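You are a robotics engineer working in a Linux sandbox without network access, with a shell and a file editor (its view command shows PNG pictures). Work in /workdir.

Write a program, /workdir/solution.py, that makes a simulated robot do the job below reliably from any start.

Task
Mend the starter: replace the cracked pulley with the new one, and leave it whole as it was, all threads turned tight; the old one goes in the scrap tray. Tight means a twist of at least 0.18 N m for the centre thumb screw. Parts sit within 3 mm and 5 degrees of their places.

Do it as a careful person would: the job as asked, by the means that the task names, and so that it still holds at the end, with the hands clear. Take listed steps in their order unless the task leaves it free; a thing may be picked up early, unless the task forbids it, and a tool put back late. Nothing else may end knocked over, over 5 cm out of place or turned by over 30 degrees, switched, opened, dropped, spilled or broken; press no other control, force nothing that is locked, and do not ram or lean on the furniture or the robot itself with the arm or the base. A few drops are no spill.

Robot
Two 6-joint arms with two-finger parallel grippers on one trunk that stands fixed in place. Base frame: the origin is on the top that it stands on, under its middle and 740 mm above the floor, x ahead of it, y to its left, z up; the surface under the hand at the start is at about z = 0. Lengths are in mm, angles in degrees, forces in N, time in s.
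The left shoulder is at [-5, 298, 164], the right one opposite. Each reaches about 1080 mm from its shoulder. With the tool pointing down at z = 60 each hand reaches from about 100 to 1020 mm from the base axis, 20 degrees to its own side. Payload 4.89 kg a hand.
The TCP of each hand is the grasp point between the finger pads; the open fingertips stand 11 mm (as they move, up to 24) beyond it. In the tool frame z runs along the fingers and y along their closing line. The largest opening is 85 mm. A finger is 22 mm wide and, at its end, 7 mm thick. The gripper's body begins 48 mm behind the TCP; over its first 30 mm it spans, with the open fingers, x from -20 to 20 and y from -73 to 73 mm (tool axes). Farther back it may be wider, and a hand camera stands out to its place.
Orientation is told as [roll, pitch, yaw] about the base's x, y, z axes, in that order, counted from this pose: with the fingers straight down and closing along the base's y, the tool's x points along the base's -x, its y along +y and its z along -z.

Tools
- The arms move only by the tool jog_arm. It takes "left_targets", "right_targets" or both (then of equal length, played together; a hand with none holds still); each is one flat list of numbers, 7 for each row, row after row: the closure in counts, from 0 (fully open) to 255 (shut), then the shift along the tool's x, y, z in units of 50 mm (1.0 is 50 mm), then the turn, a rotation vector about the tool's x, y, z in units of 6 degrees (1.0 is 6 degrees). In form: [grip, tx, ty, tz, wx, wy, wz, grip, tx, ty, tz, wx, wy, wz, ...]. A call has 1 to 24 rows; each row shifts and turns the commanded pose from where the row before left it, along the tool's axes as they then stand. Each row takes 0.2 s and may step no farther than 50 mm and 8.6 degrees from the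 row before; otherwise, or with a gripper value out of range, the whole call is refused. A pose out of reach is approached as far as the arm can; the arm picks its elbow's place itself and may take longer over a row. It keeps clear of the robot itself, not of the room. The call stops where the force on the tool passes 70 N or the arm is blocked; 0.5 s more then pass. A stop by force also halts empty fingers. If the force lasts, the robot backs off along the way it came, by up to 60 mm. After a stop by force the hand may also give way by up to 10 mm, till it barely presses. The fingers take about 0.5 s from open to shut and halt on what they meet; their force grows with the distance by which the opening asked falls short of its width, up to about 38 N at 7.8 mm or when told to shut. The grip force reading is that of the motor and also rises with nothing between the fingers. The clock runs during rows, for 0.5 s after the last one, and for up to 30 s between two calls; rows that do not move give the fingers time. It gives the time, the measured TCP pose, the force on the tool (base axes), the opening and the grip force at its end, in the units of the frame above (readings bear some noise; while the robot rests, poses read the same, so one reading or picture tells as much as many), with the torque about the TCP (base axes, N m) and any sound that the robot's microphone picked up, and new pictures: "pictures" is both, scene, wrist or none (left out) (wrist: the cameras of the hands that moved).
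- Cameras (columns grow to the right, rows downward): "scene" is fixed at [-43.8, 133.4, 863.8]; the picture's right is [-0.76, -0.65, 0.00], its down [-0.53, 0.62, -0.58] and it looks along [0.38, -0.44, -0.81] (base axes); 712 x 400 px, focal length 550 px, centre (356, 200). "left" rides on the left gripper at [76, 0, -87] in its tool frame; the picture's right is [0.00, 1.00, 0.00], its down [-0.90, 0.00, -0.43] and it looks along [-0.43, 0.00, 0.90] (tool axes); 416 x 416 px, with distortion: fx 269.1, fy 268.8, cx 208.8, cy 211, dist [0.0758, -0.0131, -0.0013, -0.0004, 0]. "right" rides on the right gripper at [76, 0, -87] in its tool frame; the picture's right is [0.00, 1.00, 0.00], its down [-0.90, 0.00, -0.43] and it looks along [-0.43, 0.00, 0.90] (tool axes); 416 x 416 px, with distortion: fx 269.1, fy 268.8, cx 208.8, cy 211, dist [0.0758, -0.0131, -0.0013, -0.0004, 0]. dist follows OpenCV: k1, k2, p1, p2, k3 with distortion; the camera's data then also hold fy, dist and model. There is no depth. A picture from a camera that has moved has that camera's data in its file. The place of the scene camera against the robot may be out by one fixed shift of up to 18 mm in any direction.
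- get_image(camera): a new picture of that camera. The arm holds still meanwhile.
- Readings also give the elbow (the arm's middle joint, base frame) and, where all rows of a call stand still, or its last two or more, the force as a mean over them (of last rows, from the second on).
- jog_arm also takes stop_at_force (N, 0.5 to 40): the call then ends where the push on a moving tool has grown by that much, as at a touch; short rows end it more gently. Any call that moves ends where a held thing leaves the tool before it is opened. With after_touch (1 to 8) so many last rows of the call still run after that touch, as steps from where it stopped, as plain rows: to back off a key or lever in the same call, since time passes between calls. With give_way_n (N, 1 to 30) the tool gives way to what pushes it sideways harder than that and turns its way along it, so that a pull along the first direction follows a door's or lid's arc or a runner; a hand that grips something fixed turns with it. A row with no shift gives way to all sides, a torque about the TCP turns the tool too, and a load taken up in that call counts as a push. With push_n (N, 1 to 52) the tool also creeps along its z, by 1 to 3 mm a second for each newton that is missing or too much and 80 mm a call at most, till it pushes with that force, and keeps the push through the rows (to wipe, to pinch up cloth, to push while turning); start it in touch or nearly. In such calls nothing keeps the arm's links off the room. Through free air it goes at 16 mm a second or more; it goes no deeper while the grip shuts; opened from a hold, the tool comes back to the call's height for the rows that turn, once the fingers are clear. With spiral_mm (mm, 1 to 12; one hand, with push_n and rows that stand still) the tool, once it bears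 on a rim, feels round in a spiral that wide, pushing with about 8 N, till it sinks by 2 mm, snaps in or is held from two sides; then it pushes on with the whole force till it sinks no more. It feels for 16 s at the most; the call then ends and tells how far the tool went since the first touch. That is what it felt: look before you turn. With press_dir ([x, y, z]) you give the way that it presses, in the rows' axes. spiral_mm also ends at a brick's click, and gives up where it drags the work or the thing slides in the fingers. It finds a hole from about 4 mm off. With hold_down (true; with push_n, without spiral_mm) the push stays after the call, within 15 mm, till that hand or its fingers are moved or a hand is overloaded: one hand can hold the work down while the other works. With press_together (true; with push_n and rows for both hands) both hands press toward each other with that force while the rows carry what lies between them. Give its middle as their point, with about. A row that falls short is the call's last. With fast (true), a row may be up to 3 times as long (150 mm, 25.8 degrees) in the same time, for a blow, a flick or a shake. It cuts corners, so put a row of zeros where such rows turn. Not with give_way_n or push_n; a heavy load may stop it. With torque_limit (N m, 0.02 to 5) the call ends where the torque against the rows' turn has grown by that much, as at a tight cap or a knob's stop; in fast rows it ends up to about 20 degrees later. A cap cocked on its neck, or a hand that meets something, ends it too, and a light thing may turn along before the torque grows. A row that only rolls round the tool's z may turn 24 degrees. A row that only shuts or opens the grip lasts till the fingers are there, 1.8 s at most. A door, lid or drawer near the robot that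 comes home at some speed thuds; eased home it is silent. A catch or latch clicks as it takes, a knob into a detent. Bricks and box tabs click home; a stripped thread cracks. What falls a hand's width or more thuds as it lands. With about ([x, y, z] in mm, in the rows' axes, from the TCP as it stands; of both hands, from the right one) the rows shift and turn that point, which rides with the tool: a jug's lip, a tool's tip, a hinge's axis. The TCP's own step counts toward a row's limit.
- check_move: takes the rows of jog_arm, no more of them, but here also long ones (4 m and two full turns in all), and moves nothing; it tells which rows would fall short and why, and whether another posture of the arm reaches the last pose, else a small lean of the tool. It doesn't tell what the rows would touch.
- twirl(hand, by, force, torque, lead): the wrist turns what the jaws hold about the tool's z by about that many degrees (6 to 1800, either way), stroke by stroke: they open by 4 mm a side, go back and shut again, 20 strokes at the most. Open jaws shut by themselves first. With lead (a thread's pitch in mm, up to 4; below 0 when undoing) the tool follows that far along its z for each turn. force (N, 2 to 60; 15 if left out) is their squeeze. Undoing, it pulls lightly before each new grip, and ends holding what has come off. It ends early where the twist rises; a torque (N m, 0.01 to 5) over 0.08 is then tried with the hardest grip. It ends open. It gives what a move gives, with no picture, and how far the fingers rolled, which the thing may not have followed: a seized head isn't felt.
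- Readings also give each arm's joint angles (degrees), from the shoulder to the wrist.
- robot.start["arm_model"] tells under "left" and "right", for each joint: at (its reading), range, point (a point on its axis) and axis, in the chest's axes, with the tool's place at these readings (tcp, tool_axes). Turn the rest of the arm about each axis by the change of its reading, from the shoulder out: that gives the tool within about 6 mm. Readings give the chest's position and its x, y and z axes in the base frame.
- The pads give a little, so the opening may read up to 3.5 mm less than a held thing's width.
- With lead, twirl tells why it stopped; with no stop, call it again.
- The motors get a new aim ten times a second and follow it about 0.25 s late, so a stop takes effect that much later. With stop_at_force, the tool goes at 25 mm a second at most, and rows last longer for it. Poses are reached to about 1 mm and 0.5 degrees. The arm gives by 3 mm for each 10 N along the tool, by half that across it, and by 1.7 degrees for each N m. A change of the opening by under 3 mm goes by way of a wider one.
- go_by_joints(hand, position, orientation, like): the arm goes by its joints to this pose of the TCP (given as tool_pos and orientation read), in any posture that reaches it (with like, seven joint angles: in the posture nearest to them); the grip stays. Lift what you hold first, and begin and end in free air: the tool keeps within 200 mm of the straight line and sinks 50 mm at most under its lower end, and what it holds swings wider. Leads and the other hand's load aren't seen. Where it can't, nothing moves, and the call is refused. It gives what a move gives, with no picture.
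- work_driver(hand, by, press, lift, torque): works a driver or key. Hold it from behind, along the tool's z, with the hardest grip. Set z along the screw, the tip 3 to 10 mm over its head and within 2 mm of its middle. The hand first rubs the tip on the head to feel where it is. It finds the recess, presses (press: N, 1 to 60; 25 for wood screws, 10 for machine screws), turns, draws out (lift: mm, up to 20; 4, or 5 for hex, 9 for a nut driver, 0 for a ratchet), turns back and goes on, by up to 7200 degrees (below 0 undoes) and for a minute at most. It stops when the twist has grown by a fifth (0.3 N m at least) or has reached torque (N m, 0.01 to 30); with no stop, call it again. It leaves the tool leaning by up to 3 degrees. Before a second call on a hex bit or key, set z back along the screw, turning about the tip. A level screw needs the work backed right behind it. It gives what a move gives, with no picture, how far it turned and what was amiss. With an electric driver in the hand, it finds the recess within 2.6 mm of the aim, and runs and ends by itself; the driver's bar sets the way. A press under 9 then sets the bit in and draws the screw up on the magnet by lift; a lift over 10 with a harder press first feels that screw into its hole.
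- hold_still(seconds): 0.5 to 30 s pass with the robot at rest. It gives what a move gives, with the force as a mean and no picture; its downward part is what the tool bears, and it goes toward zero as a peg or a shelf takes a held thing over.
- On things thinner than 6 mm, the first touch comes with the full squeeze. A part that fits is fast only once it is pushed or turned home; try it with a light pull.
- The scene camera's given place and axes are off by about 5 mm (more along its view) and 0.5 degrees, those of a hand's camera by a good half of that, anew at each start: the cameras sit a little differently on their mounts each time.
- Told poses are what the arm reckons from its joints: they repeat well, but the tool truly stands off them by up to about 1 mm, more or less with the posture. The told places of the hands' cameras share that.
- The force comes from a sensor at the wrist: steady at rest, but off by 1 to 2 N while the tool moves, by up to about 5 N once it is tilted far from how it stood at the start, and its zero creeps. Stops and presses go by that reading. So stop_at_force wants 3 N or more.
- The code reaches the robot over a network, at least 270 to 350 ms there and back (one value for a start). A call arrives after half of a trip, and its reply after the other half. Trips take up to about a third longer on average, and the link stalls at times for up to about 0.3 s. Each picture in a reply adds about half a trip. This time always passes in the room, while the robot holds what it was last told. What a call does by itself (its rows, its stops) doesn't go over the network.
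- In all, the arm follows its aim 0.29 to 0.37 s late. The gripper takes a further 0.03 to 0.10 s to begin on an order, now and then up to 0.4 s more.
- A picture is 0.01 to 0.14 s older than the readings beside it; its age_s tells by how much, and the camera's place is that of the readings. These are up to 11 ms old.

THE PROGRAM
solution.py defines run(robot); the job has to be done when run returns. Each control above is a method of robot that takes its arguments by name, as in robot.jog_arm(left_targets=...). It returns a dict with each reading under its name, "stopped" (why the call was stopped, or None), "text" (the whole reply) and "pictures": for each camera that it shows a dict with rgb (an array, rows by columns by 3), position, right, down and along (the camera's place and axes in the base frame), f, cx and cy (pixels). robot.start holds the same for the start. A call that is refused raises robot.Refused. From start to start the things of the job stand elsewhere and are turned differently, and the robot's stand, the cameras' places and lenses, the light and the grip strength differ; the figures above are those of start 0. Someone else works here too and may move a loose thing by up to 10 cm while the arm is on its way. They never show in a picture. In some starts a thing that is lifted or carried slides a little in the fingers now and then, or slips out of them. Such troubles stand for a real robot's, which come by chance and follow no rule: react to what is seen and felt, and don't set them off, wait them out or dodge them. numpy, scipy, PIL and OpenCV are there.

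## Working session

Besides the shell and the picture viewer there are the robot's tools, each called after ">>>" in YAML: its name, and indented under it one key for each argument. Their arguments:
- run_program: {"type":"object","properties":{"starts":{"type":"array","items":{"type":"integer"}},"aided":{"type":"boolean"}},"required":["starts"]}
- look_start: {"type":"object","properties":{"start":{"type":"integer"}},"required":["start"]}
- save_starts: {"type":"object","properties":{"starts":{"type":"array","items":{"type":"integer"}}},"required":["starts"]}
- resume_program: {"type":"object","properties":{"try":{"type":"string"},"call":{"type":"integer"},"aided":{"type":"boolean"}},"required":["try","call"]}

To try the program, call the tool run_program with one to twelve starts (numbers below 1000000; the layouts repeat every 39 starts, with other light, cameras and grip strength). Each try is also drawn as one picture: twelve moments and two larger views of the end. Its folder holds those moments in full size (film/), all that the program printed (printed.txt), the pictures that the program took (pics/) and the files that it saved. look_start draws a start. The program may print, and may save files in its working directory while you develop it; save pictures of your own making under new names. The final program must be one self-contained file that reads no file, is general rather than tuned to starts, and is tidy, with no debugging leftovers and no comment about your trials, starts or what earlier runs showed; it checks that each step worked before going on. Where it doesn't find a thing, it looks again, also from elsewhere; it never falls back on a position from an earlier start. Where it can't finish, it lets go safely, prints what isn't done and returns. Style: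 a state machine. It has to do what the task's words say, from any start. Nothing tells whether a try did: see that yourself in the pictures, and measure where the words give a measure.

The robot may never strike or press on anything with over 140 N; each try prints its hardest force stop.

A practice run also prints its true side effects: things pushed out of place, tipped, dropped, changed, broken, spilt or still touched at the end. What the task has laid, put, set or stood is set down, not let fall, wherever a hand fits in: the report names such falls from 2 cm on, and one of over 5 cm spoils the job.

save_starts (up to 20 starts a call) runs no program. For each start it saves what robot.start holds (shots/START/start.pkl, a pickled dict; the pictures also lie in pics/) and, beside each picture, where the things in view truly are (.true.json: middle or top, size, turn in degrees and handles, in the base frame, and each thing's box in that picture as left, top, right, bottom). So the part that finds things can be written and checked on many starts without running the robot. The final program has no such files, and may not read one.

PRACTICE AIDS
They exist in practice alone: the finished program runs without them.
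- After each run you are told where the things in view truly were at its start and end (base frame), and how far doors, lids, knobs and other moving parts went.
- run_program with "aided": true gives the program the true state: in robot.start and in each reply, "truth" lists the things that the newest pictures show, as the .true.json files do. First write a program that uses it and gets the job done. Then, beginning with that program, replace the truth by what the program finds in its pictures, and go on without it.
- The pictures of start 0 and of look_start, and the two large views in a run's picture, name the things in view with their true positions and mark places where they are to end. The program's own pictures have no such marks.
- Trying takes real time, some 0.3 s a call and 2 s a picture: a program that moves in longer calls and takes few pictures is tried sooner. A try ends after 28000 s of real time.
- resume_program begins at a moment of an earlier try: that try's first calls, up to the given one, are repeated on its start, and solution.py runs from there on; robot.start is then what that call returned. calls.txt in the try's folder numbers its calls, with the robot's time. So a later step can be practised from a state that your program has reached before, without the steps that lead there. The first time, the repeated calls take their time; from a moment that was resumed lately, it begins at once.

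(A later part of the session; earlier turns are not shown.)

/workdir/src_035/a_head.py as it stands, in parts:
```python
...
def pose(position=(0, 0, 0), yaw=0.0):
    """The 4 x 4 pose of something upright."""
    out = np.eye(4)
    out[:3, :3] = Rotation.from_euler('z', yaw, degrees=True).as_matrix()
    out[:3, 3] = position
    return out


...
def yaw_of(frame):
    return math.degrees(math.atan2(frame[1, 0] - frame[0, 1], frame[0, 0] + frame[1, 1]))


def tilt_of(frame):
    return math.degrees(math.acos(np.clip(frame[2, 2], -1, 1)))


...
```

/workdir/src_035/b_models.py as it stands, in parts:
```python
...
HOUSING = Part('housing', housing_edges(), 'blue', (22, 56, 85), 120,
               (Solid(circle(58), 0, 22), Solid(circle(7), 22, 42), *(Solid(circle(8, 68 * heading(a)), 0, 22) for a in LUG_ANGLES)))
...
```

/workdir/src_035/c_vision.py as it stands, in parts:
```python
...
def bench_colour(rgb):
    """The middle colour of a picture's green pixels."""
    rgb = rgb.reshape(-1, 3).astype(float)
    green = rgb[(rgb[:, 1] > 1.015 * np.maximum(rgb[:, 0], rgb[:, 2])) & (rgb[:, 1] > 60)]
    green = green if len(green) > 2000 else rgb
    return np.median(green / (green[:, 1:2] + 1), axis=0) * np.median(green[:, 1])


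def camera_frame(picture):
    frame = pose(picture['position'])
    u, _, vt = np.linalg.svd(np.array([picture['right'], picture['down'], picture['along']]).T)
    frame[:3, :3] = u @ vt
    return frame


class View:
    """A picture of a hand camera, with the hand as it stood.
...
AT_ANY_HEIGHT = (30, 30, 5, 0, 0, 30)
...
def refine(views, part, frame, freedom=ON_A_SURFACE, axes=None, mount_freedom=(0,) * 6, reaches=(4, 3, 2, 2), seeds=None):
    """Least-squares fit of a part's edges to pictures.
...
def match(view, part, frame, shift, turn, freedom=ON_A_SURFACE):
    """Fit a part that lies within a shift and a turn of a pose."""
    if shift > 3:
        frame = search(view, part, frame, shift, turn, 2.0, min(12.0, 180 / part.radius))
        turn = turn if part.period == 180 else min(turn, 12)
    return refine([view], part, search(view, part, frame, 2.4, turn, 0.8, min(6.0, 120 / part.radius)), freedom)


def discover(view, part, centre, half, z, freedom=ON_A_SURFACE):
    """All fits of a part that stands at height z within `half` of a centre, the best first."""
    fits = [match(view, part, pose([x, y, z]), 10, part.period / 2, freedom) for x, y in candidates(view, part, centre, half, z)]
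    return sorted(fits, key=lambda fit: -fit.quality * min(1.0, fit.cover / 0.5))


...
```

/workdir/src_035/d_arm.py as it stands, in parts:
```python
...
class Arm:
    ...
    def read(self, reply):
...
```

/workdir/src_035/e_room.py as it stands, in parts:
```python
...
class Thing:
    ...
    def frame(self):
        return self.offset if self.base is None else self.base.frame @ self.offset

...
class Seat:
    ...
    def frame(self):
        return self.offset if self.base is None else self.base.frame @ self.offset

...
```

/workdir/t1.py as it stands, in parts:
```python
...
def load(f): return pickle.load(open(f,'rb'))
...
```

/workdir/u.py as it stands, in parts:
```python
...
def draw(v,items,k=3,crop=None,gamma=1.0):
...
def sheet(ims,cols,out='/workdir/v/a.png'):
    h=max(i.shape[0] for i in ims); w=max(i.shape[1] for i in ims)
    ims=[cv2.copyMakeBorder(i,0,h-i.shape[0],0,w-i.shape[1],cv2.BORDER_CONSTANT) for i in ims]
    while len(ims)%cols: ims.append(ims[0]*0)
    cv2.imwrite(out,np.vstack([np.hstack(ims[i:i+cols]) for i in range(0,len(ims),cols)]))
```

>>> run_program:
  starts: [29,30,31,32,33]
  aided: false

```text
start 29: the program ran to its end; ended at 528 s after 281 calls; force stops 0; side effects: none; picture: runs/036_start29/film.png
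truly, at the start (base frame, mm): recoil starter housing middle [305.0, -320.0, 24.0], turned -90.0 degrees; new pulley middle [277.0, -131.0, 16.0], turned -24.0 degrees; starter pawl middle [297.0, -313.0, 39.0], turned 90.0 degrees; friction plate middle [315.0, -320.0, 47.0], turned -90.0 degrees; centre thumb screw middle [315.0, -320.0, 50.0], turned -90.0 degrees; cracked pulley middle [315.0, -320.0, 28.0], turned -90.0 degrees; scrap top [310.0, -540.0, 4.0], turned -90.0 degrees; screw stand middle [395.0, -130.0, 10.0], turned -90.0 degrees; case thumb nut middle [367.0, 75.0, 8.0], turned -90.0 degrees; case thumb nut middle [429.0, 75.0, 8.0], turned -90.0 degrees; case thumb nut middle [305.0, 75.0, 8.0], turned -90.0 degrees; scrap tray middle [310.0, -540.0, 14.0], turned -90.0 degrees; grease stopper middle [305.0, 185.0, 17.0], turned -90.0 degrees; leaflet middle [586.0, -362.0, 133.0], turned -91.0 degrees; gear case cover middle [412.0, 227.0, 22.0], turned -90.0 degrees; pin block middle [305.0, 240.0, 7.0], turned -90.0 degrees
truly, at the end (base frame, mm): recoil starter housing middle [304.0, -319.0, 24.0], turned -90.0 degrees; new pulley middle [314.0, -320.0, 28.0], turned -90.0 degrees; starter pawl middle [331.0, -327.0, 39.0], turned -91.0 degrees; starter pawl middle [296.0, -313.0, 39.0], turned 91.0 degrees; friction plate middle [314.0, -319.0, 47.0], turned -90.0 degrees; centre thumb screw middle [314.0, -319.0, 50.0], turned 169.0 degrees; cracked pulley middle [311.0, -541.0, 20.0], turned -90.0 degrees; scrap top [310.0, -540.0, 4.0], turned -90.0 degrees; scrap tray middle [310.0, -540.0, 14.0], turned -90.0 degrees; gear case cover middle [412.0, 227.0, 22.0], turned -90.0 degrees; leaflet middle [586.0, -362.0, 133.0],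 turned -91.0 degrees; leaflet middle [627.0, 500.0, 133.0], turned -90.0 degrees; case thumb nut middle [429.0, 75.0, 8.0], turned -90.0 degrees
The starter is mended, and the old pulley is in the scrap tray.

start 30: the program ran to its end; ended at 528 s after 278 calls; force stops 0; side effects: none; picture: runs/036_start30/film.png
truly, at the start (base frame, mm): recoil starter housing middle [255.0, -270.0, 24.0], turned -90.0 degrees; new pulley middle [135.0, -80.0, 16.0], turned -62.0 degrees; friction plate middle [265.0, -270.0, 47.0], turned -90.0 degrees; centre thumb screw middle [265.0, -270.0, 50.0], turned -90.0 degrees; cracked pulley middle [265.0, -270.0, 28.0], turned -90.0 degrees; scrap top [260.0, -490.0, 4.0], turned -90.0 degrees; screw stand middle [345.0, -80.0, 10.0], turned -90.0 degrees; case thumb nut middle [379.0, 125.0, 8.0], turned -90.0 degrees; scrap tray middle [260.0, -490.0, 14.0], turned -90.0 degrees; leaflet middle [569.0, -351.0, 133.0], turned -93.0 degrees; case thumb nut middle [317.0, 125.0, 8.0], turned -90.0 degrees; gear case cover middle [362.0, 277.0, 22.0], turned -90.0 degrees
truly, at the end (base frame, mm): recoil starter housing middle [255.0, -269.0, 24.0], turned -90.0 degrees; new pulley middle [264.0, -269.0, 28.0], turned -90.0 degrees; starter pawl middle [247.0, -263.0, 39.0], turned 90.0 degrees; friction plate middle [264.0, -269.0, 47.0], turned -88.0 degrees; centre thumb screw middle [264.0, -269.0, 50.0], turned 175.0 degrees; cracked pulley middle [257.0, -490.0, 20.0], turned -164.0 degrees; scrap top [260.0, -490.0, 4.0], turned -90.0 degrees; scrap tray middle [260.0, -490.0, 14.0], turned -90.0 degrees; leaflet middle [569.0, -351.0, 133.0], turned -93.0 degrees; case thumb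 nut middle [379.0, 125.0, 8.0], turned -90.0 degrees; case thumb nut middle [317.0, 125.0, 8.0], turned -90.0 degrees
The starter is mended, and the old pulley is in the scrap tray.

start 31: the program ran to its end; ended at 75 s after 53 calls; force stops 0; side effects: none; picture: runs/036_start31/film.png
truly, at the start (base frame, mm): recoil starter housing middle [305.0, -320.0, 24.0], turned -90.0 degrees; new pulley middle [200.0, -155.0, 16.0], turned 31.0 degrees; starter pawl middle [332.0, -327.0, 39.0], turned -90.0 degrees; starter pawl middle [297.0, -313.0, 39.0], turned 90.0 degrees; friction plate middle [315.0, -320.0, 47.0], turned -90.0 degrees; centre thumb screw middle [315.0, -320.0, 50.0], turned -90.0 degrees; cracked pulley middle [315.0, -320.0, 28.0], turned -90.0 degrees; scrap top [310.0, -540.0, 4.0], turned -90.0 degrees; scrap tray middle [310.0, -540.0, 14.0], turned -90.0 degrees; leaflet middle [615.0, -334.0, 133.0], turned -85.0 degrees; screw stand middle [395.0, -130.0, 10.0], turned -90.0 degrees; case thumb nut middle [367.0, 75.0, 8.0], turned -90.0 degrees; case thumb nut middle [429.0, 75.0, 8.0], turned -90.0 degrees; case thumb nut middle [305.0, 75.0, 8.0], turned -90.0 degrees; grease stopper middle [305.0, 185.0, 17.0], turned -90.0 degrees; gear case cover middle [412.0, 227.0, 22.0], turned -90.0 degrees
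truly, at the end (base frame, mm): recoil starter housing middle [305.0, -320.0, 24.0], turned -90.0 degrees; new pulley middle [200.0, -155.0, 16.0], turned 31.0 degrees; friction plate middle [315.0, -320.0, 47.0], turned -90.0 degrees; centre thumb screw middle [315.0, -320.0, 50.0], turned -90.0 degrees; cracked pulley middle [315.0, -320.0, 28.0], turned -90.0 degrees; scrap top [310.0, -540.0, 4.0], turned -90.0 degrees; screw stand middle [395.0, -130.0, 10.0], turned -90.0 degrees; scrap tray middle [310.0, -540.0, 14.0], turned -90.0 degrees; leaflet middle [615.0, -334.0, 133.0], turned -85.0 degrees
calibrate_left: the housing was not where it had been
calibrate_left: the housing was not where it had been
calibrate_left: the housing was not where it had been
calibrate_left: the housing was not where it had been
calibrate_left: the housing was not where it had been
calibrate_left: the housing was not where it had been
Not done: fitting the new pulley; fitting the pawls; closing the starter and tightening its screw; putting the old pulley in the scrap tray

start 32: the program ran to its end; ended at 555 s after 280 calls; force stops 0; side effects: none; picture: runs/036_start32/film.png
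truly, at the start (base frame, mm): recoil starter housing middle [305.0, -270.0, 24.0], turned -90.0 degrees; friction plate middle [315.0, -270.0, 47.0], turned -90.0 degrees; centre thumb screw middle [315.0, -270.0, 50.0], turned -90.0 degrees; cracked pulley middle [315.0, -270.0, 28.0], turned -90.0 degrees; scrap top [310.0, -490.0, 4.0], turned -90.0 degrees; screw stand middle [395.0, -80.0, 10.0], turned -90.0 degrees; case thumb nut middle [429.0, 125.0, 8.0], turned -90.0 degrees; leaflet middle [605.0, -337.0, 133.0], turned -84.0 degrees; scrap tray middle [310.0, -490.0, 14.0], turned -90.0 degrees; case thumb nut middle [367.0, 125.0, 8.0], turned -90.0 degrees; case thumb nut middle [305.0, 125.0, 8.0], turned -90.0 degrees
truly, at the end (base frame, mm): recoil starter housing middle [304.0, -270.0, 24.0], turned -90.0 degrees; new pulley middle [314.0, -269.0, 28.0], turned 90.0 degrees; starter pawl middle [332.0, -276.0, 39.0], turned -91.0 degrees; friction plate middle [315.0, -270.0, 47.0], turned 4.0 degrees; centre thumb screw middle [314.0, -269.0, 50.0], turned 176.0 degrees; cracked pulley middle [310.0, -491.0, 20.0], turned -90.0 degrees; scrap top [310.0, -490.0, 4.0], turned -90.0 degrees; scrap tray middle [310.0, -490.0, 14.0], turned -90.0 degrees; gear case cover middle [412.0, 277.0, 22.0], turned -90.0 degrees; leaflet middle [605.0, -337.0, 133.0], turned -84.0 degrees; case thumb nut middle [429.0, 125.0, 8.0], turned -90.0 degrees; case thumb nut middle [367.0, 125.0, 8.0], turned -90.0 degrees; case thumb nut middle [305.0, 125.0, 8.0], turned -90.0 degrees; leaflet middle [627.0, 550.0, 133.0], turned -90.0 degrees
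The starter is mended, and the old pulley is in the scrap tray.

start 33: the program ran to its end; ended at 834 s after 441 calls; force stops 0; side effects: none; picture: runs/036_start33/film.png
truly, at the start (base frame, mm): recoil starter housing middle [205.0, -420.0, 24.0], turned -90.0 degrees; new pulley middle [202.0, -112.0, 16.0], turned -88.0 degrees; friction plate middle [215.0, -420.0, 47.0], turned -90.0 degrees; centre thumb screw middle [215.0, -420.0, 50.0], turned -90.0 degrees; cracked pulley middle [215.0, -420.0, 28.0], turned -90.0 degrees; scrap top [210.0, -640.0, 4.0], turned -90.0 degrees; gear case cover middle [312.0, 127.0, 22.0], turned -90.0 degrees; scrap tray middle [210.0, -640.0, 14.0], turned -90.0 degrees; throttle lockout lever middle [67.0, -1186.0, 10.0], turned -84.0 degrees; upper handle shell middle [223.0, -1218.0, 7.0], turned -86.0 degrees
truly, at the end (base frame, mm): recoil starter housing middle [207.0, -419.0, 24.0], turned -90.0 degrees; new pulley middle [217.0, -419.0, 28.0], turned -90.0 degrees; starter pawl middle [235.0, -426.0, 39.0], turned -89.0 degrees; friction plate middle [217.0, -420.0, 47.0], turned -92.0 degrees; centre thumb screw middle [217.0, -419.0, 50.0], turned 177.0 degrees; cracked pulley middle [210.0, -641.0, 20.0], turned -90.0 degrees; scrap top [210.0, -640.0, 4.0], turned -90.0 degrees; scrap tray middle [210.0, -640.0, 14.0], turned -90.0 degrees; leaflet middle [527.0, 400.0, 133.0], turned -90.0 degrees; leaflet middle [479.0, -553.0, 133.0], turned -93.0 degrees; gear case cover middle [312.0, 127.0, 22.0], turned -90.0 degrees; gear case base middle [269.0, 402.0, 31.0], turned -90.0 degrees; pin block middle [205.0, 140.0, 7.0], turned -90.0 degrees
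remove_pulley: the cracked pulley slipped out of the fingers
fit_pawls: the pawl does not sit right
The starter is mended, and the old pulley is in the scrap tray.
```

```bash
cd /workdir && ls runs/036_start31 runs/036_start31/pics | head -80 && cat runs/036_start31/calls.txt | cut -c1-200 | head -60
```

```text
runs/036_start31:
calls.txt
film
film.png
pics
printed.txt
solution.py

runs/036_start31/pics:
000_left.json
000_left.png
000_right.json
000_right.png
000_scene.json
000_scene.png
008_left.json
008_left.png
011_left.json
011_left.png
015_left.json
015_left.png
018_left.json
018_left.png
022_left.json
022_left.png
026_left.json
026_left.png
030_left.json
030_left.png
033_left.json
033_left.png
037_left.json
037_left.png
040_left.json
040_left.png
044_left.json
044_left.png
047_left.json
047_left.png
051_left.json
051_left.png
054_left.json
054_left.png
058_left.json
058_left.png
061_left.json
061_left.png
1 0.2 s check_move
2 6.1 s jog_arm
3 10.4 s jog_arm
4 10.9 s check_move
5 14.8 s jog_arm
6 15.1 s get_image
7 15.7 s check_move
8 18.2 s jog_arm
9 18.6 s get_image
10 19.1 s check_move
11 21.6 s jog_arm
12 21.9 s get_image
13 22.6 s check_move
14 25.4 s jog_arm
15 25.8 s get_image
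16 30.4 s check_move
17 35.0 s jog_arm
18 35.4 s get_image
19 36.2 s check_move
20 38.2 s jog_arm
21 38.6 s get_image
22 39.3 s check_move
23 41.5 s jog_arm
24 41.9 s get_image
25 42.7 s check_move
26 44.7 s jog_arm
27 45.2 s get_image
28 45.8 s check_move
29 48.0 s jog_arm
30 48.4 s get_image
31 49.2 s check_move
32 51.2 s jog_arm
33 51.6 s get_image
34 52.2 s check_move
35 54.5 s jog_arm
36 54.9 s get_image
37 55.7 s check_move
38 57.7 s jog_arm
39 58.1 s get_image
40 58.7 s check_move
41 61.0 s jog_arm
42 61.4 s get_image
43 62.2 s check_move
44 64.2 s jog_arm
45 64.6 s get_image
46 65.2 s check_move
47 67.5 s jog_arm
48 68.0 s get_image
49 68.6 s check_move
50 70.7 s jog_arm
51 71.2 s get_image
52 72.9 s jog_arm
53 74.4 s jog_arm
```

View /workdir/runs/036_start31/film.png

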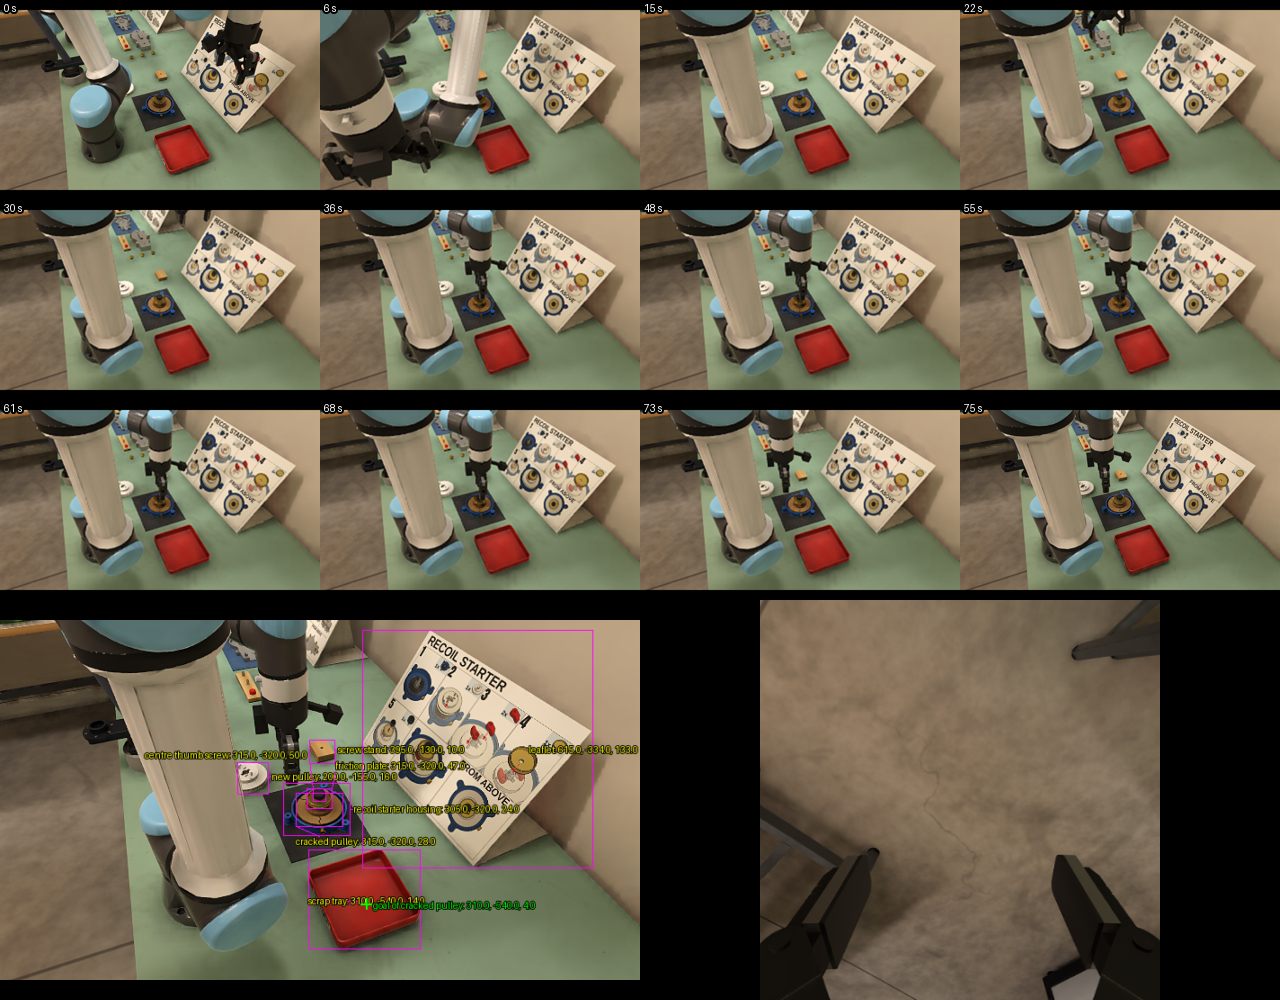

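```bash
cd /workdir && python3 -c "
import cv2,numpy as np
ims=[cv2.imread(f'runs/036_start31/pics/{n}_left.png') for n in ('015','018','022','026','030','033')]
cv2.imwrite('/tmp/s31.png',np.vstack([np.hstack(ims[:3]),np.hstack(ims[3:])]))
"; cat runs/036_start31/pics/022_left.json; echo; cat dry.py | head -60; cat lf.py | head -40; cat u.py | head -40
```

```text
{"position": [392.1, -333.8, 192.4], "right": [-0.1933, -0.9812, 0.0027], "down": [-0.8848, 0.1755, 0.4317], "along": [-0.424, 0.081, -0.902], "f": 269.1, "cx": 208.8, "cy": 211.0, "fy": 268.8, "dist": [0.0758, -0.0131, -0.0013, -0.0004, 0], "model": "radial", "age_s": 0.021}
"""dry run of the first states with a stub robot, for syntax and routing"""
import pickle,sys,os,time
os.makedirs('/tmp/dry',exist_ok=True); os.chdir('/tmp/dry')
src=open('/workdir/solution.py').read().split('# ================= development')[0]
exec(src)
np.set_printoptions(suppress=True,precision=1,linewidth=200)
class R:
    class Refused(Exception): pass
    def check_move(s,**k): return {'text':'ok'}
for s in (0,1,2):
    r=R(); r.start=pickle.load(open(f'/workdir/shots/{s}/start.pkl','rb'))
    j=Repair(r); a=j.right; t=time.time()
    g=stance([*(a.base+520*heading(-150))[:2],HIGH],a.at[5]-150-a.bearing(a.at))
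    p=j.route(a,g); print(s,time.time()-t,np.array(p)[:,[0,1,2,5]].tolist().__len__())
    a.aim=a.at=g
    for pt,yaw in LOOKOUTS['right']:
        for st in a.ways(pose([*pt,HIGH],yaw)):
            p=j.route(a,st); print('  ',pt,st[5],'wrist %.0f'%a.wrist_at(st),p and len(p))
import pickle,glob,sys
for run in sys.argv[1:]:
    last={}
    print(run)
    for f in sorted(glob.glob(f'runs/{run}/v*.pkl')):
        d=pickle.load(open(f,'rb'))
        for t in d['truth'] or []:
            if any(w in t['name'] for w in ('screw','pawl','pulley','plate','housing')) and 'stand' not in t['name']: continue
            k=(t['name'],); v=(t.get('centre'),t.get('yaw'),t.get('tilt'))
            if v not in last.setdefault(k,[]): print('  ',f[-8:],t['name'],v,t.get('size')); last[k].append(v)
"""offline helpers for vNNN.pkl"""
import pickle,time,sys,glob
for f in ('a_head','b_models','c_vision'): exec(open(f'/workdir/src/{f}.py').read())
np.set_printoptions(suppress=True,linewidth=200,precision=2)
PARTS={p.name:p for p in list(globals().values()) if isinstance(p,Part)}
def V(run,n):
    d=pickle.load(open(f'/workdir/runs/{run}/v{n:03d}.pkl','rb'))
    held=None if d['held'] is None else (PARTS[d['held'][0]],d['held'][1])
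    v=View(d['pic'],d['bench'],d['mount'],d['hand'],d['width'],held); v.rgb=d['pic']['rgb']; v.truth=d['truth'] or []; v.things=[(PARTS[a],b) for a,b in d['things']]; v.tag=f'{run} {n}'
    return v
def draw(v,items,k=3,crop=None,gamma=1.0):
    rgb=(255*(v.rgb/255.)**gamma).astype(np.uint8)
    im=cv2.resize(rgb[:,:,::-1],None,fx=k,fy=k,interpolation=cv2.INTER_CUBIC)
    for part,fr in items:
        rows=v.showing(part,fr)
        if not len(rows): continue
        px,ac,st=v.edges_near(rows,fr,2); uv=v.project(carried_by(fr,rows[:,:3])); ok=(st>EDGE_STRENGTH)&(np.linalg.norm(px-uv,axis=1)<0.9)
        for p,o in zip(uv,ok): cv2.circle(im,tuple(np.round(((p+.5)*k-.5)*16).astype(int)),18,(0,255,0) if o else (255,0,255),-1,cv2.LINE_AA,4)
    if crop is not None:
        c,h=crop
        if len(c)==3: c=v.project(np.array(c,float))
        im=cv2.copyMakeBorder(im,600,600,600,600,cv2.BORDER_CONSTANT); x,y=int(np.clip(c[0],0,416)*k)+600,int(np.clip(c[1],0,416)*k)+600; h=int(h*k); im=im[y-h:y+h,x-h:x+h].copy()
    cv2.putText(im,v.tag,(3,12),0,0.4,(0,255,255),1)
    return im
def sheet(ims,cols,out='/workdir/v/a.png'):
    h=max(i.shape[0] for i in ims); w=max(i.shape[1] for i in ims)
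    ims=[cv2.copyMakeBorder(i,0,h-i.shape[0],0,w-i.shape[1],cv2.BORDER_CONSTANT) for i in ims]
    while len(ims)%cols: ims.append(ims[0]*0)
    cv2.imwrite(out,np.vstack([np.hstack(ims[i:i+cols]) for i in range(0,len(ims),cols)]))
```

View /tmp/s31.png

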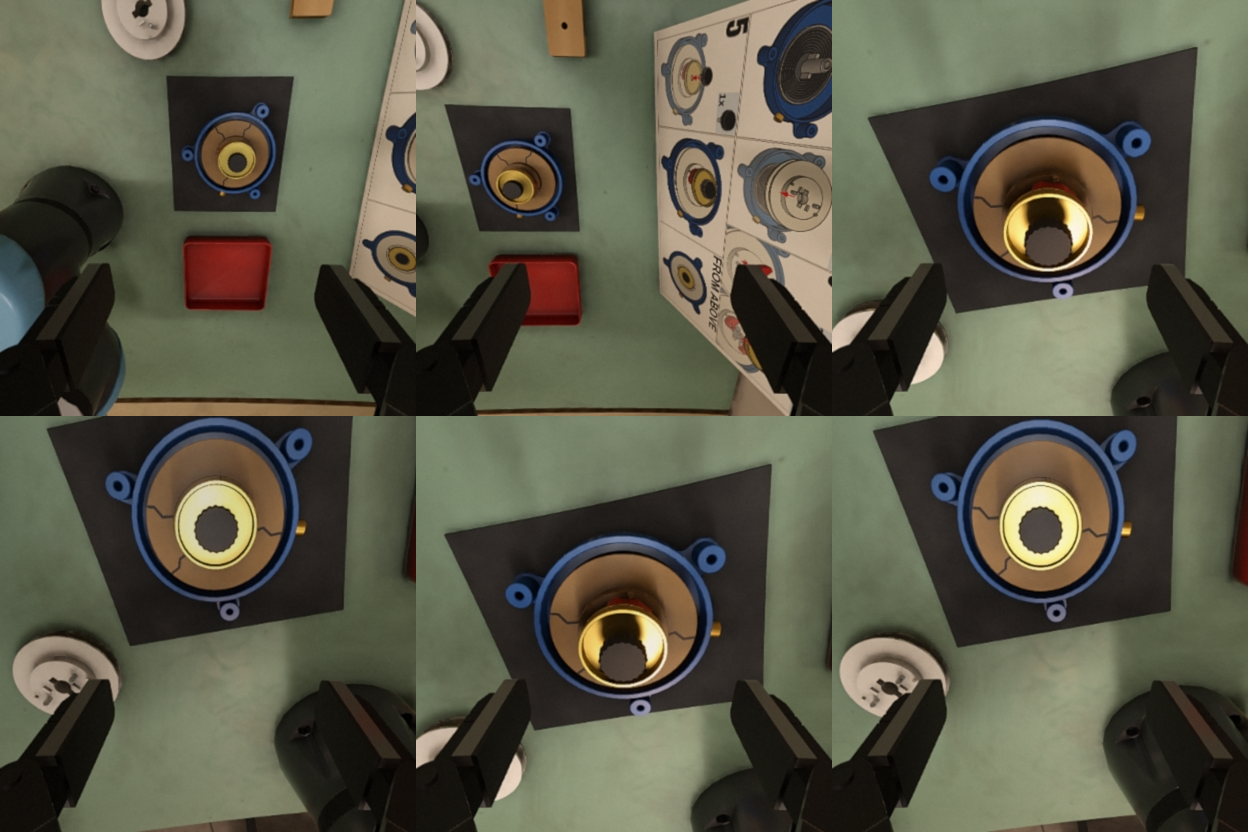

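```bash
cd /workdir && cat > rp.py <<'E'
"""views from a run's pics folder"""
import json,glob
exec(open('/workdir/lf.py').read())
def P(run,name,bench=None,mount=np.zeros(6),width=85.1):
    pic=json.load(open(f'/workdir/runs/{run}/pics/{name}.json')); pic['rgb']=cv2.imread(f'/workdir/runs/{run}/pics/{name}.png')[:,:,::-1].copy()
    cam=camera_frame(pic)
    c=np.eye(4); T=np.diag([-1.,1,-1]); c[:3,:3]=T@np.array([[0,1,0],[-0.9,0,-0.4317],[-0.4317,0,0.902]]).T; c[:3,3]=T@[76,0,-87]
    hand=cam@np.linalg.inv(c)
    v=View(pic,bench if bench is not None else bench_colour(pic['rgb']),mount,hand,width); v.rgb=pic['rgb']; v.tag=run+' '+name
    return v
E
cat > /tmp/t.py <<'E'
exec(open('/workdir/rp.py').read())
run='036_start31'
b=bench_colour(P(run,'008_left').rgb); print(b)
fr=pose((315,-320,3),-90)
ims=[]
for n in ('015','018','022','026'):
    v=P(run,n+'_left',b)
    for d in discover(v,HOUSING,(315,-320),170,3,AT_ANY_HEIGHT)[:1]:
        print(n,'disc',d.frame[:3,3],yaw_of(d.frame),d.quality,d.cover)
        fr=pose([*d.frame[:2,3],3],yaw_of(d.frame)) if n=='015' else fr
    f=match(v,HOUSING,fr,8,12,AT_ANY_HEIGHT); print(n,f.frame[:3,3],yaw_of(f.frame),f.quality,f.cover)
    g=refine([v],HOUSING,f.frame,(30,30,30,3,3,30),reaches=(8,5,3,2,2)); print('   free',g.frame[:3,3],yaw_of(g.frame),tilt_of(g.frame),g.quality)
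    if n in('022','026'): ims.append(draw(v,[(HOUSING,f.frame)],crop=(fr[:3,3]+[0,0,22],130)))
sheet(ims,2)
E
python3 /tmp/t.py
```

```text
Traceback (most recent call last):
  File "/tmp/t.py", line 1, in <module>
    exec(open('/workdir/rp.py').read())
    ~~~~^^^^^^^^^^^^^^^^^^^^^^^^^^^^^^^
  File "<string>", line 4, in <module>
NameError: name 'np' is not defined
```

View /workdir/v/a.png

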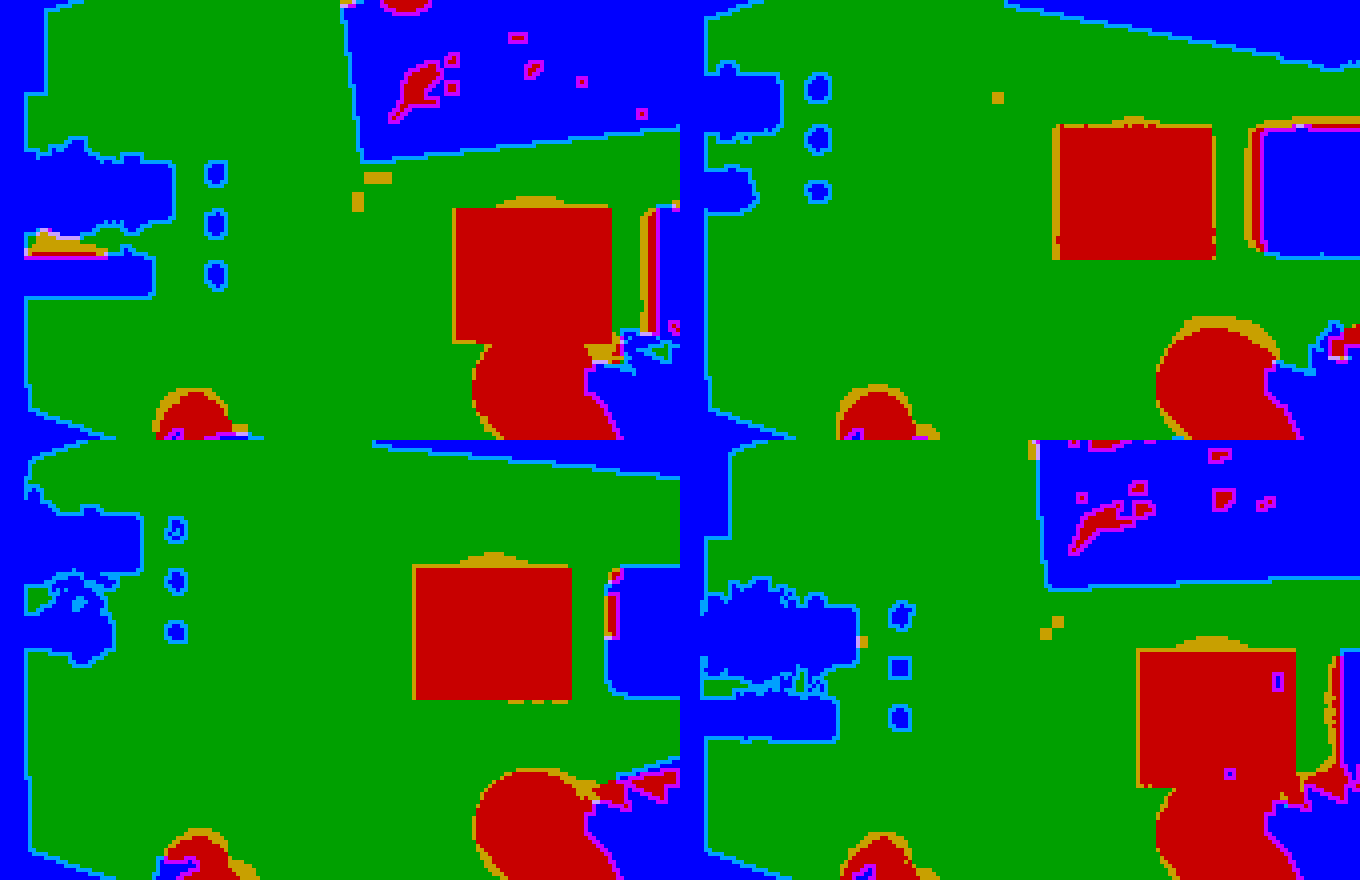

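```bash
cd /workdir && sed -i "s#exec(open('/workdir/lf.py').read())#exec(open('/workdir/u.py').read())#" rp.py && grep -l "def draw" *.py; python3 /tmp/t.py
```

```text
t1.py
u.py
[125.66 136.01 109.  ]
015 disc [ 317.6  -319.61   12.02] 29.720914155952613 1.0 0.7650273224043715
015 [ 317.6  -319.62   12.01] 29.72017425072988 1.0 0.7650273224043715
   free [ 317.65 -319.24   12.71] 29.848529480551615 1.0718961038114263 1.0
018 disc [ 317.95 -319.37   10.51] 29.673451953197056 1.0 0.6939890710382514
018 [ 317.96 -319.36   10.53] 29.670941431527144 1.0 0.6939890710382514
   free [ 318.02 -319.43   10.5 ] 29.83084730137522 0.5494309485497572 1.0
022 disc [ 309.43 -328.04    3.49] 33.97168103033543 0.3402777777777778 0.7868852459016393
022 [ 309.6  -317.68    5.18] 25.05845045879662 0.3888888888888889 0.7868852459016393
   free [ 311.55 -319.9     7.48] 27.618633611175643 7.998138920107604 0.4375
026 disc [ 315.63 -323.66   10.28] 29.69030872309272 1.0 0.9453551912568307
026 [ 315.62 -323.66   10.29] 29.690893950458804 1.0 0.9453551912568307
   free [ 315.55 -323.69   10.29] 29.680572153403556 0.46253840826633613 1.0
```

View /workdir/v/a.png

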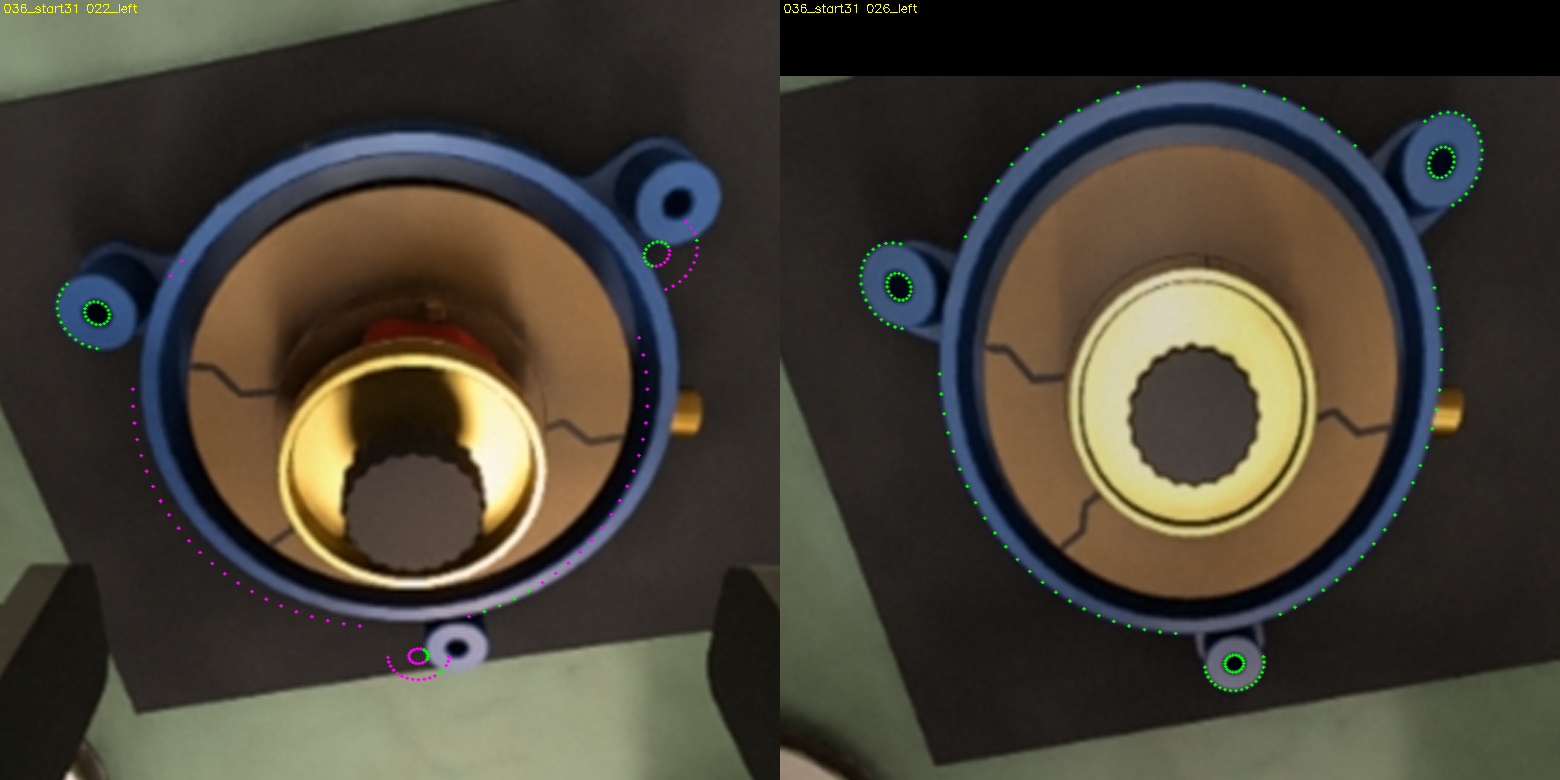

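```bash
cd /workdir && cat > /tmp/m.py <<'E'
import pickle,glob,numpy as np
np.set_printoptions(suppress=True,precision=2,linewidth=200)
seen={}
for r in sorted(glob.glob('runs/0[1-3]*')):
    fs=sorted(glob.glob(r+'/v*.pkl'))
    for f in fs[::6]:
        try: d=pickle.load(open(f,'rb'))
        except Exception: continue
        m=d.get('mount')
        if m is not None and np.any(m): seen[(r.split('start')[1],round(float(m[2]),0),round(float(m[0]),0))]=m
M=np.array(list(seen.values())); print(len(M),'std',M.std(0),'mean',M.mean(0),'max',np.abs(M).max(0)); print(np.sort(M[:,2]))
E
python3 /tmp/m.py; cat src/z_dev.py; cat ed.py; cat s.py
```

```text
80 std [1.48 1.46 3.33 0.19 0.14 0.2 ] mean [ 0.2  -0.34 -0.1  -0.06  0.05 -0.02] max [4.14 3.71 7.36 0.52 0.4  0.58]
[-7.36 -6.09 -5.56 -5.35 -5.18 -5.18 -5.18 -4.9  -4.88 -4.6  -4.56 -4.4  -4.12 -3.98 -3.78 -3.59 -3.58 -3.46 -3.43 -3.39 -3.3  -2.98 -2.84 -2.74 -2.73 -2.58 -2.17 -2.14 -1.73 -1.73 -1.27 -1.15 -1.01
 -0.1   0.32  0.4   0.53  0.6   0.75  0.86  0.98  0.99  1.02  1.13  1.4   1.54  1.57  1.63  1.66  1.71  1.72  1.88  1.89  2.02  2.1   2.2   2.2   2.29  2.36  2.44  2.47  2.49  2.57  2.64  2.72  2.9
  3.05  3.28  3.33  3.61  3.77  3.82  3.83  3.99  4.08  4.18  4.62  5.03  5.42  7.15]


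# ================= development wrapper (not part of the final program) =================
import faulthandler, pickle, time, traceback
np.set_printoptions(suppress=True, linewidth=200, precision=1)
_L = open('log.txt', 'w')
_S = dict(t=0, n=0, truth=None, job=None)
def _log(*a):
    print('%6.1f' % _S['t'], *a, file=_L, flush=True); faulthandler.dump_traceback_later(600, exit=True, file=_L)
class _Robot:
    def __init__(s, r): s.r = r; s.start = r.start; s.Refused = r.Refused
    def check_move(s, **k):
        x = s.r.check_move(**k); _S['checks'] = _S.get('checks', 0) + 1
        if 'short' in x['text']: _log('      chk', x['text'][:130])
        return x
    def jog_arm(s, **k):
        x = s.r.jog_arm(**k); _S['t'] = x['t']; h = 'left' if 'left_targets' in k else 'right'
        o = {a: b for a, b in k.items() if not a.endswith('targets') and a != 'pictures'}
        extra = ' | '.join(t for t in x['text'].split('\n') if not t.startswith(('left_', 'right_', 'chest', 't:', 'left joints', 'right joints')))
        _log('    jog', h[0], len(k[h + '_targets']) // 7, o or '', x[h + '_tool_pos'], x[h + '_orientation'], 'F', x[h + '_contact_force'], 'Mz', x[h + '_moment'][2], 'w', x[h + '_width'], x[h + '_gripper_force'], extra[:200])
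        return x
    def get_image(s, **k):
        x = s.r.get_image(**k); _S['pic'] = x['pictures'][k['camera']]; _S['truth'] = x.get('truth'); return x
_NAMES = {'housing': 'recoil starter housing', 'pawl': 'starter pawl', 'thumb screw': 'centre thumb screw'}
_MID = {'housing': (0, -10, 0), 'pawl': (7, -1.45, 0)}
def _versus(thing):
    T = [t for t in _S['truth'] or [] if t['name'] == _NAMES.get(thing.part.name, thing.part.name)]
    if not T: return ''
    c = carried_by(thing.frame, _MID.get(thing.part.name, (0, 0, 0))); t = min(T, key=lambda t: gap(t['centre'], c))
    if thing.part is HOUSING: c = carried_by(pose(thing.position, t['yaw']), (0, -10, 0))
    return 'ERR %s z%.1f yaw %.1f tilt %s' % (c[:2] - t['centre'][:2], thing.position[2] - t['foot_top_z'][0], wrapped(yaw_of(thing.frame) - t['yaw'], thing.part.period) if thing.part.period else 0, t['tilt'])
def _wrap(cls, name, after):
    f = getattr(cls, name); static = isinstance(cls.__dict__[name], staticmethod)
    def g(*a, **k):
        r = f(*a, **k); after(r, *([None] if static else []), *a, **k); return r
    g.__name__ = name; setattr(cls, name, staticmethod(g) if static else g)
def _looked(view, arm):
    _S['n'] += 1; job = _S['job']
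    pickle.dump(dict(pic=_S['pic'], truth=_S['truth'], bench=arm.bench, mount=arm.mount, hand=view.hand, width=view.width, held=None if arm.load is None else (arm.load.part.name, arm.load.frame),
                     things=[(t.part.name, t.frame) for t in job.things if t.offset is not None and not t.in_doubt]), open('v%03d.pkl' % _S['n'], 'wb'))
    _log('  look', _S['n'], arm.side, arm.at)
_wrap(Arm, 'look', _looked)
_refine = refine
def refine(*a, **k):
    r = _refine(*a, **k); _S['fit'] = r; _S.setdefault('fits', []).append('%.2f/%.2f' % (r.quality, r.cover)); return r
def _fits():
    f = _S.pop('fits', []); return ' '.join(f[-5:])
_wrap(Handling, 'recognise', lambda r, s, arm, view, th: _log('  rec', th.part.name, r, _fits(), th.position, '%.1f' % yaw_of(th.frame), _versus(th)))
_wrap(Handling, 'check_load', lambda r, s, arm, view: _log('  load', arm.load.part.name, _fits() and '%.2f' % r, arm.load.offset[:3, 3], 'yaw %.1f tilt %.1f' % (yaw_of(arm.load.offset), tilt_of(arm.load.offset)), _versus(arm.load)))
_wrap(Handling, 'take_hold', lambda r, s, arm, th, g: _log('  hold', th.part.name, th.offset[:3, 3], 'yaw %.1f' % yaw_of(th.offset)))
_wrap(Handling, 'calibrate', lambda r, s, arm, th: _log('  cal', np.round(arm.mount, 2).tolist(), _fits(), _versus(th)))
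_wrap(Handling, 'lower', lambda r, s, arm, st, seat: _log('  lower', r, 'over %.1f' % (arm.at[2] - st[2]), 'miss', (arm.at - st)))
_wrap(Handling, 'bench_seat', lambda r, s, th, *a: _log('  spot', th.part.name, r.offset[:3, 3]))
_wrap(Repair, 'turn_screw', lambda r, s, a, *b, **k: a == -5 and _S.setdefault('tw', []).append(s.left.twist))
_wrap(Repair, 'pull_screw_tight', lambda r, s, *a: _log('  twists %.2f' % r, _S.pop('tw', []), 'wound %.0f' % s.wound))
_wrap(Handling, 'choose_grip', lambda r, s, arm, th, seat, g: _log('  NOTE' if r[1] else '  grip', th.part.name, 'turn', r[0], 'lean', r[1], r[2]))
_wrap(Repair, 'straddle_screw', lambda r, s: _log('  straddle', r))
for _n in [n for n, f in vars(Repair).items() if callable(f) and f.__code__.co_argcount == 1 and n not in ('run', 'straddle_screw', 'leave_screw', 'fallen_thing', 'working_arm') and not n.startswith('_')]:
    def _mk(f, n):
        def g(s):
            if n == _S.get('stop'): _log('  NOTE reached', n); return None
            _log('STATE', n); _S['state'] = n; t0 = time.process_time()
            try: return f(s)
            except Trouble as e:
                _log('TROUBLE', n, e); raise
            finally:
                _log('  end', n, 'cpu %.1f' % (time.process_time() - t0))
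                if n in ('survey', 'find_tray'): pickle.dump((s.room.bare, s.room.height), open('room.pkl', 'wb'))
        g.__name__ = n; return g
    setattr(Repair, _n, _mk(getattr(Repair, _n), _n))
_BOX = {'pawl': (7, -1.45, 5), 'thumb screw': (0, 0, 15.5), 'friction plate': (0, 0, 7), 'new pulley': (0, 0, 16), 'cracked pulley': (0, 0, 16)}
_tumbled = tumbled
def tumbled(views, part, near, others):
    fit = _tumbled(views, part, near, others); c = carried_by(fit.frame, _BOX[part.name])
    T = [t for t in _S.get('seen', []) if t['name'] == _NAMES.get(part.name, part.name)]
    t = min(T, key=lambda t: gap(t['centre'], c)) if T else None
    _log('  TUMBLE', part.name.replace(' ', '_'), _S['n'] - len(views) + 1, _S['n'], *np.round(near), 'q%.2f' % fit.quality, c, 'tilt %.0f' % tilt_of(fit.frame), t and 'ERR %s' % (c - t['centre']), t and {k: t[k] for k in ('centre', 'tilt')})
    return fit
def _seen(view, arm):
    _S['hist'] = (_S.get('hist', []) + [_S['truth'] or []])[-3:]; _S['seen'] = sum(_S['hist'], [])
_wrap(Arm, 'look', _seen)
_at_rest = at_rest
def at_rest(views, part, *a):
    fit = _at_rest(views, part, *a); c = carried_by(fit.frame, _BOX[part.name]); _S.pop('fits', 0)
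    T = [t for t in _S.get('seen', []) if t['name'] == _NAMES.get(part.name, part.name)]
    t = min(T, key=lambda t: gap(t['centre'], c)) if T else None
    if part.rests and views[0].hand[2, 3] < 125: _log('  NOTE rest q%.2f' % fit.quality, 'tilt %.0f' % tilt_of(fit.frame), t and 'ERR %s T%s' % (c - t['centre'], t['tilt']))
    return fit
_wrap(Salvage, 'lies_ready', lambda r, s, th, v: _log('  NOTE ready', r, 'tilt %.0f' % tilt_of(th.frame), _fits()))
_wrap(Salvage, 'pick_fallen', lambda r, s, arm, th, f: _log('  NOTE picked w %.1f/%.1f' % (arm.width, arm.grip.width), 'lean %.0f -> %.0f' % (arm.aim[4], r), 'in hand', carried_by(th.offset, arm.grip.point) + [0, 0, fingertip_depth(arm.grip.width)]))
_wrap(Handling, 'let_go', lambda r, s, arm, *a: _S.get('state') in ('right_fallen', 'find_fallen') and _log('  NOTE set down', arm.at))
_init = Repair.__init__
def _init2(s, robot): _init(s, robot); _S['job'] = s
Repair.__init__ = _init2
_run = run
def run(robot):
    try: _run(_Robot(robot))
    except Exception:
        _log(traceback.format_exc()); print(traceback.format_exc()[-600:])
    faulthandler.cancel_dump_traceback_later()
def sub(f,a,b,n=1):
    f='/workdir/src/'+f if not f.startswith('/') else f
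    s=open(f).read(); assert s.count(a)>=1,(f,a); assert n==0 or s.count(a)==1,('many',f,a); open(f,'w').write(s.replace(a,b))
def cut(f,a,b,new):
    f='/workdir/src/'+f
    s=open(f).read(); i=s.index(a); j=s.index(b,i) if b else len(s); open(f,'w').write(s[:i]+new+s[j:])
import sys,re,glob
import numpy as np
run=sys.argv[1]
for d in sorted(glob.glob(f'runs/{run}_start*'),key=lambda d:int(d.split('start')[-1])):
    if len(sys.argv)>2 and d.split('start')[-1] not in sys.argv[2:]: continue
    out=[];state='';hold=None;last={};nchk=0;t=0
    for l in open(d+'/log.txt'):
        w=l.split()
        try: t=float(w[0])
        except Exception: out.append('EXC '+l.strip()[:150]); continue
        k=w[1]
        if k=='STATE': state=w[2]
        elif k=='chk': nchk+=1
        elif k=='TROUBLE': out.append('%.0f T:%s'%(t,' '.join(w[2:])))
        elif k=='hold': hold=np.array(re.search(r'\[(.*?)\]',l)[1].split(),float)
        elif k=='load':
            o=np.array(re.search(r'\[(.*?)\]',l)[1].split(),float); q=float(re.search(r' (\d\.\d\d) ',l)[1])
            if hold is not None and np.abs(o-hold).max()>1.3 or q<0.7: out.append('%.0f slide %s q%.2f %s %s'%(t,w[2],q,np.round(o-hold,1),l[l.find('tilt'):].strip()))
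            hold=o
        elif k=='rec':
            name=re.search(r'rec (.*?) (True|False)',l)
            if name[2]=='False': out.append('%.0f %s norec %s'%(t,state,name[1]))
            else:
                p=np.array(re.search(r'\[(.*?)\]',l)[1].split(),float); e=re.search(r'ERR \[(.*?)\] z(\S+) yaw (\S+)',l)
                if e and state[:3]!='cal':
                    er=np.array(e[1].split(),float)
                    if np.abs(er).max()>1.5 or abs(float(e[2]))>1.5 or abs(float(e[3]))>3: out.append('%.0f %s err %s %s'%(t,state,name[1],l[l.find('ERR'):].strip()))
                if name[1] in last and np.linalg.norm(p-last[name[1]])>12 and name[1] in('housing','screw stand','scrap tray'): out.append('%.0f MOVED %s %s'%(t,name[1],p-last[name[1]]))
                last[name[1]]=p
        elif k=='lower' and w[2]=='False': out.append('%.0f %s lower %s'%(t,state,' '.join(w[3:5])))
        elif k=='twists': out.append('%.0f %s'%(t,' '.join(w[2:])))
        elif k=='jog':
            if 'heard' in l: out.append('%.0f %s'%(t,l[l.find('heard'):].strip()[:60]))
            if 'push_n\': 5' in l: out.append('%.0f %s wiggle'%(t,state))
            if 'out of reach' in l or 'blocked' in l or 'passed its limit' in l: out.append('%.0f %s %s'%(t,state,l.strip()[-110:]))
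        elif k=='TUMBLE':
            last['tum']='%.0f   loc %s v%s %s'%(t,w[2],w[4],re.sub(' +',' ',l[l.find(' q'):].strip().replace("'centre': ",'').replace("'tilt': ",'T').replace('.0','')))
        elif k=='end' and w[2]=='find_fallen' and 'tum' in last: out.append(last.pop('tum'))
        elif k=='NOTE': out.append('%.0f %s'%(t,' '.join(w[2:])))
    print('==',d.split('_')[-1],'t=%.0f'%t,'chk',nchk,'last',state)
    prev=None
    for o in out[:int(70)]:
        if o.split(' ',1)[1]!=prev: print('   ',o[:170])
        prev=o.split(' ',1)[1]
```

```bash
cd /workdir && for s in 29 30 32 33; do echo == $s; cat runs/036_start$s/printed.txt; done; ls runs | tail -30
```

```text
== 29
The starter is mended, and the old pulley is in the scrap tray.
== 30
The starter is mended, and the old pulley is in the scrap tray.
== 32
The starter is mended, and the old pulley is in the scrap tray.
== 33
remove_pulley: the cracked pulley slipped out of the fingers
fit_pawls: the pawl does not sit right
The starter is mended, and the old pulley is in the scrap tray.
031_start42
031_start46
031_start52
031_start56
031_start60
032_start40
032_start41
032_start44
032_start53
032_start58
032_start66
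033_start45
033_start48
033_start61
033_start67
033_start80
033_start92
034_start51
034_start57
034_start63
034_start87
035_start126
035_start54
035_start81
035_start88
036_start29
036_start30
036_start31
036_start32
036_start33
```

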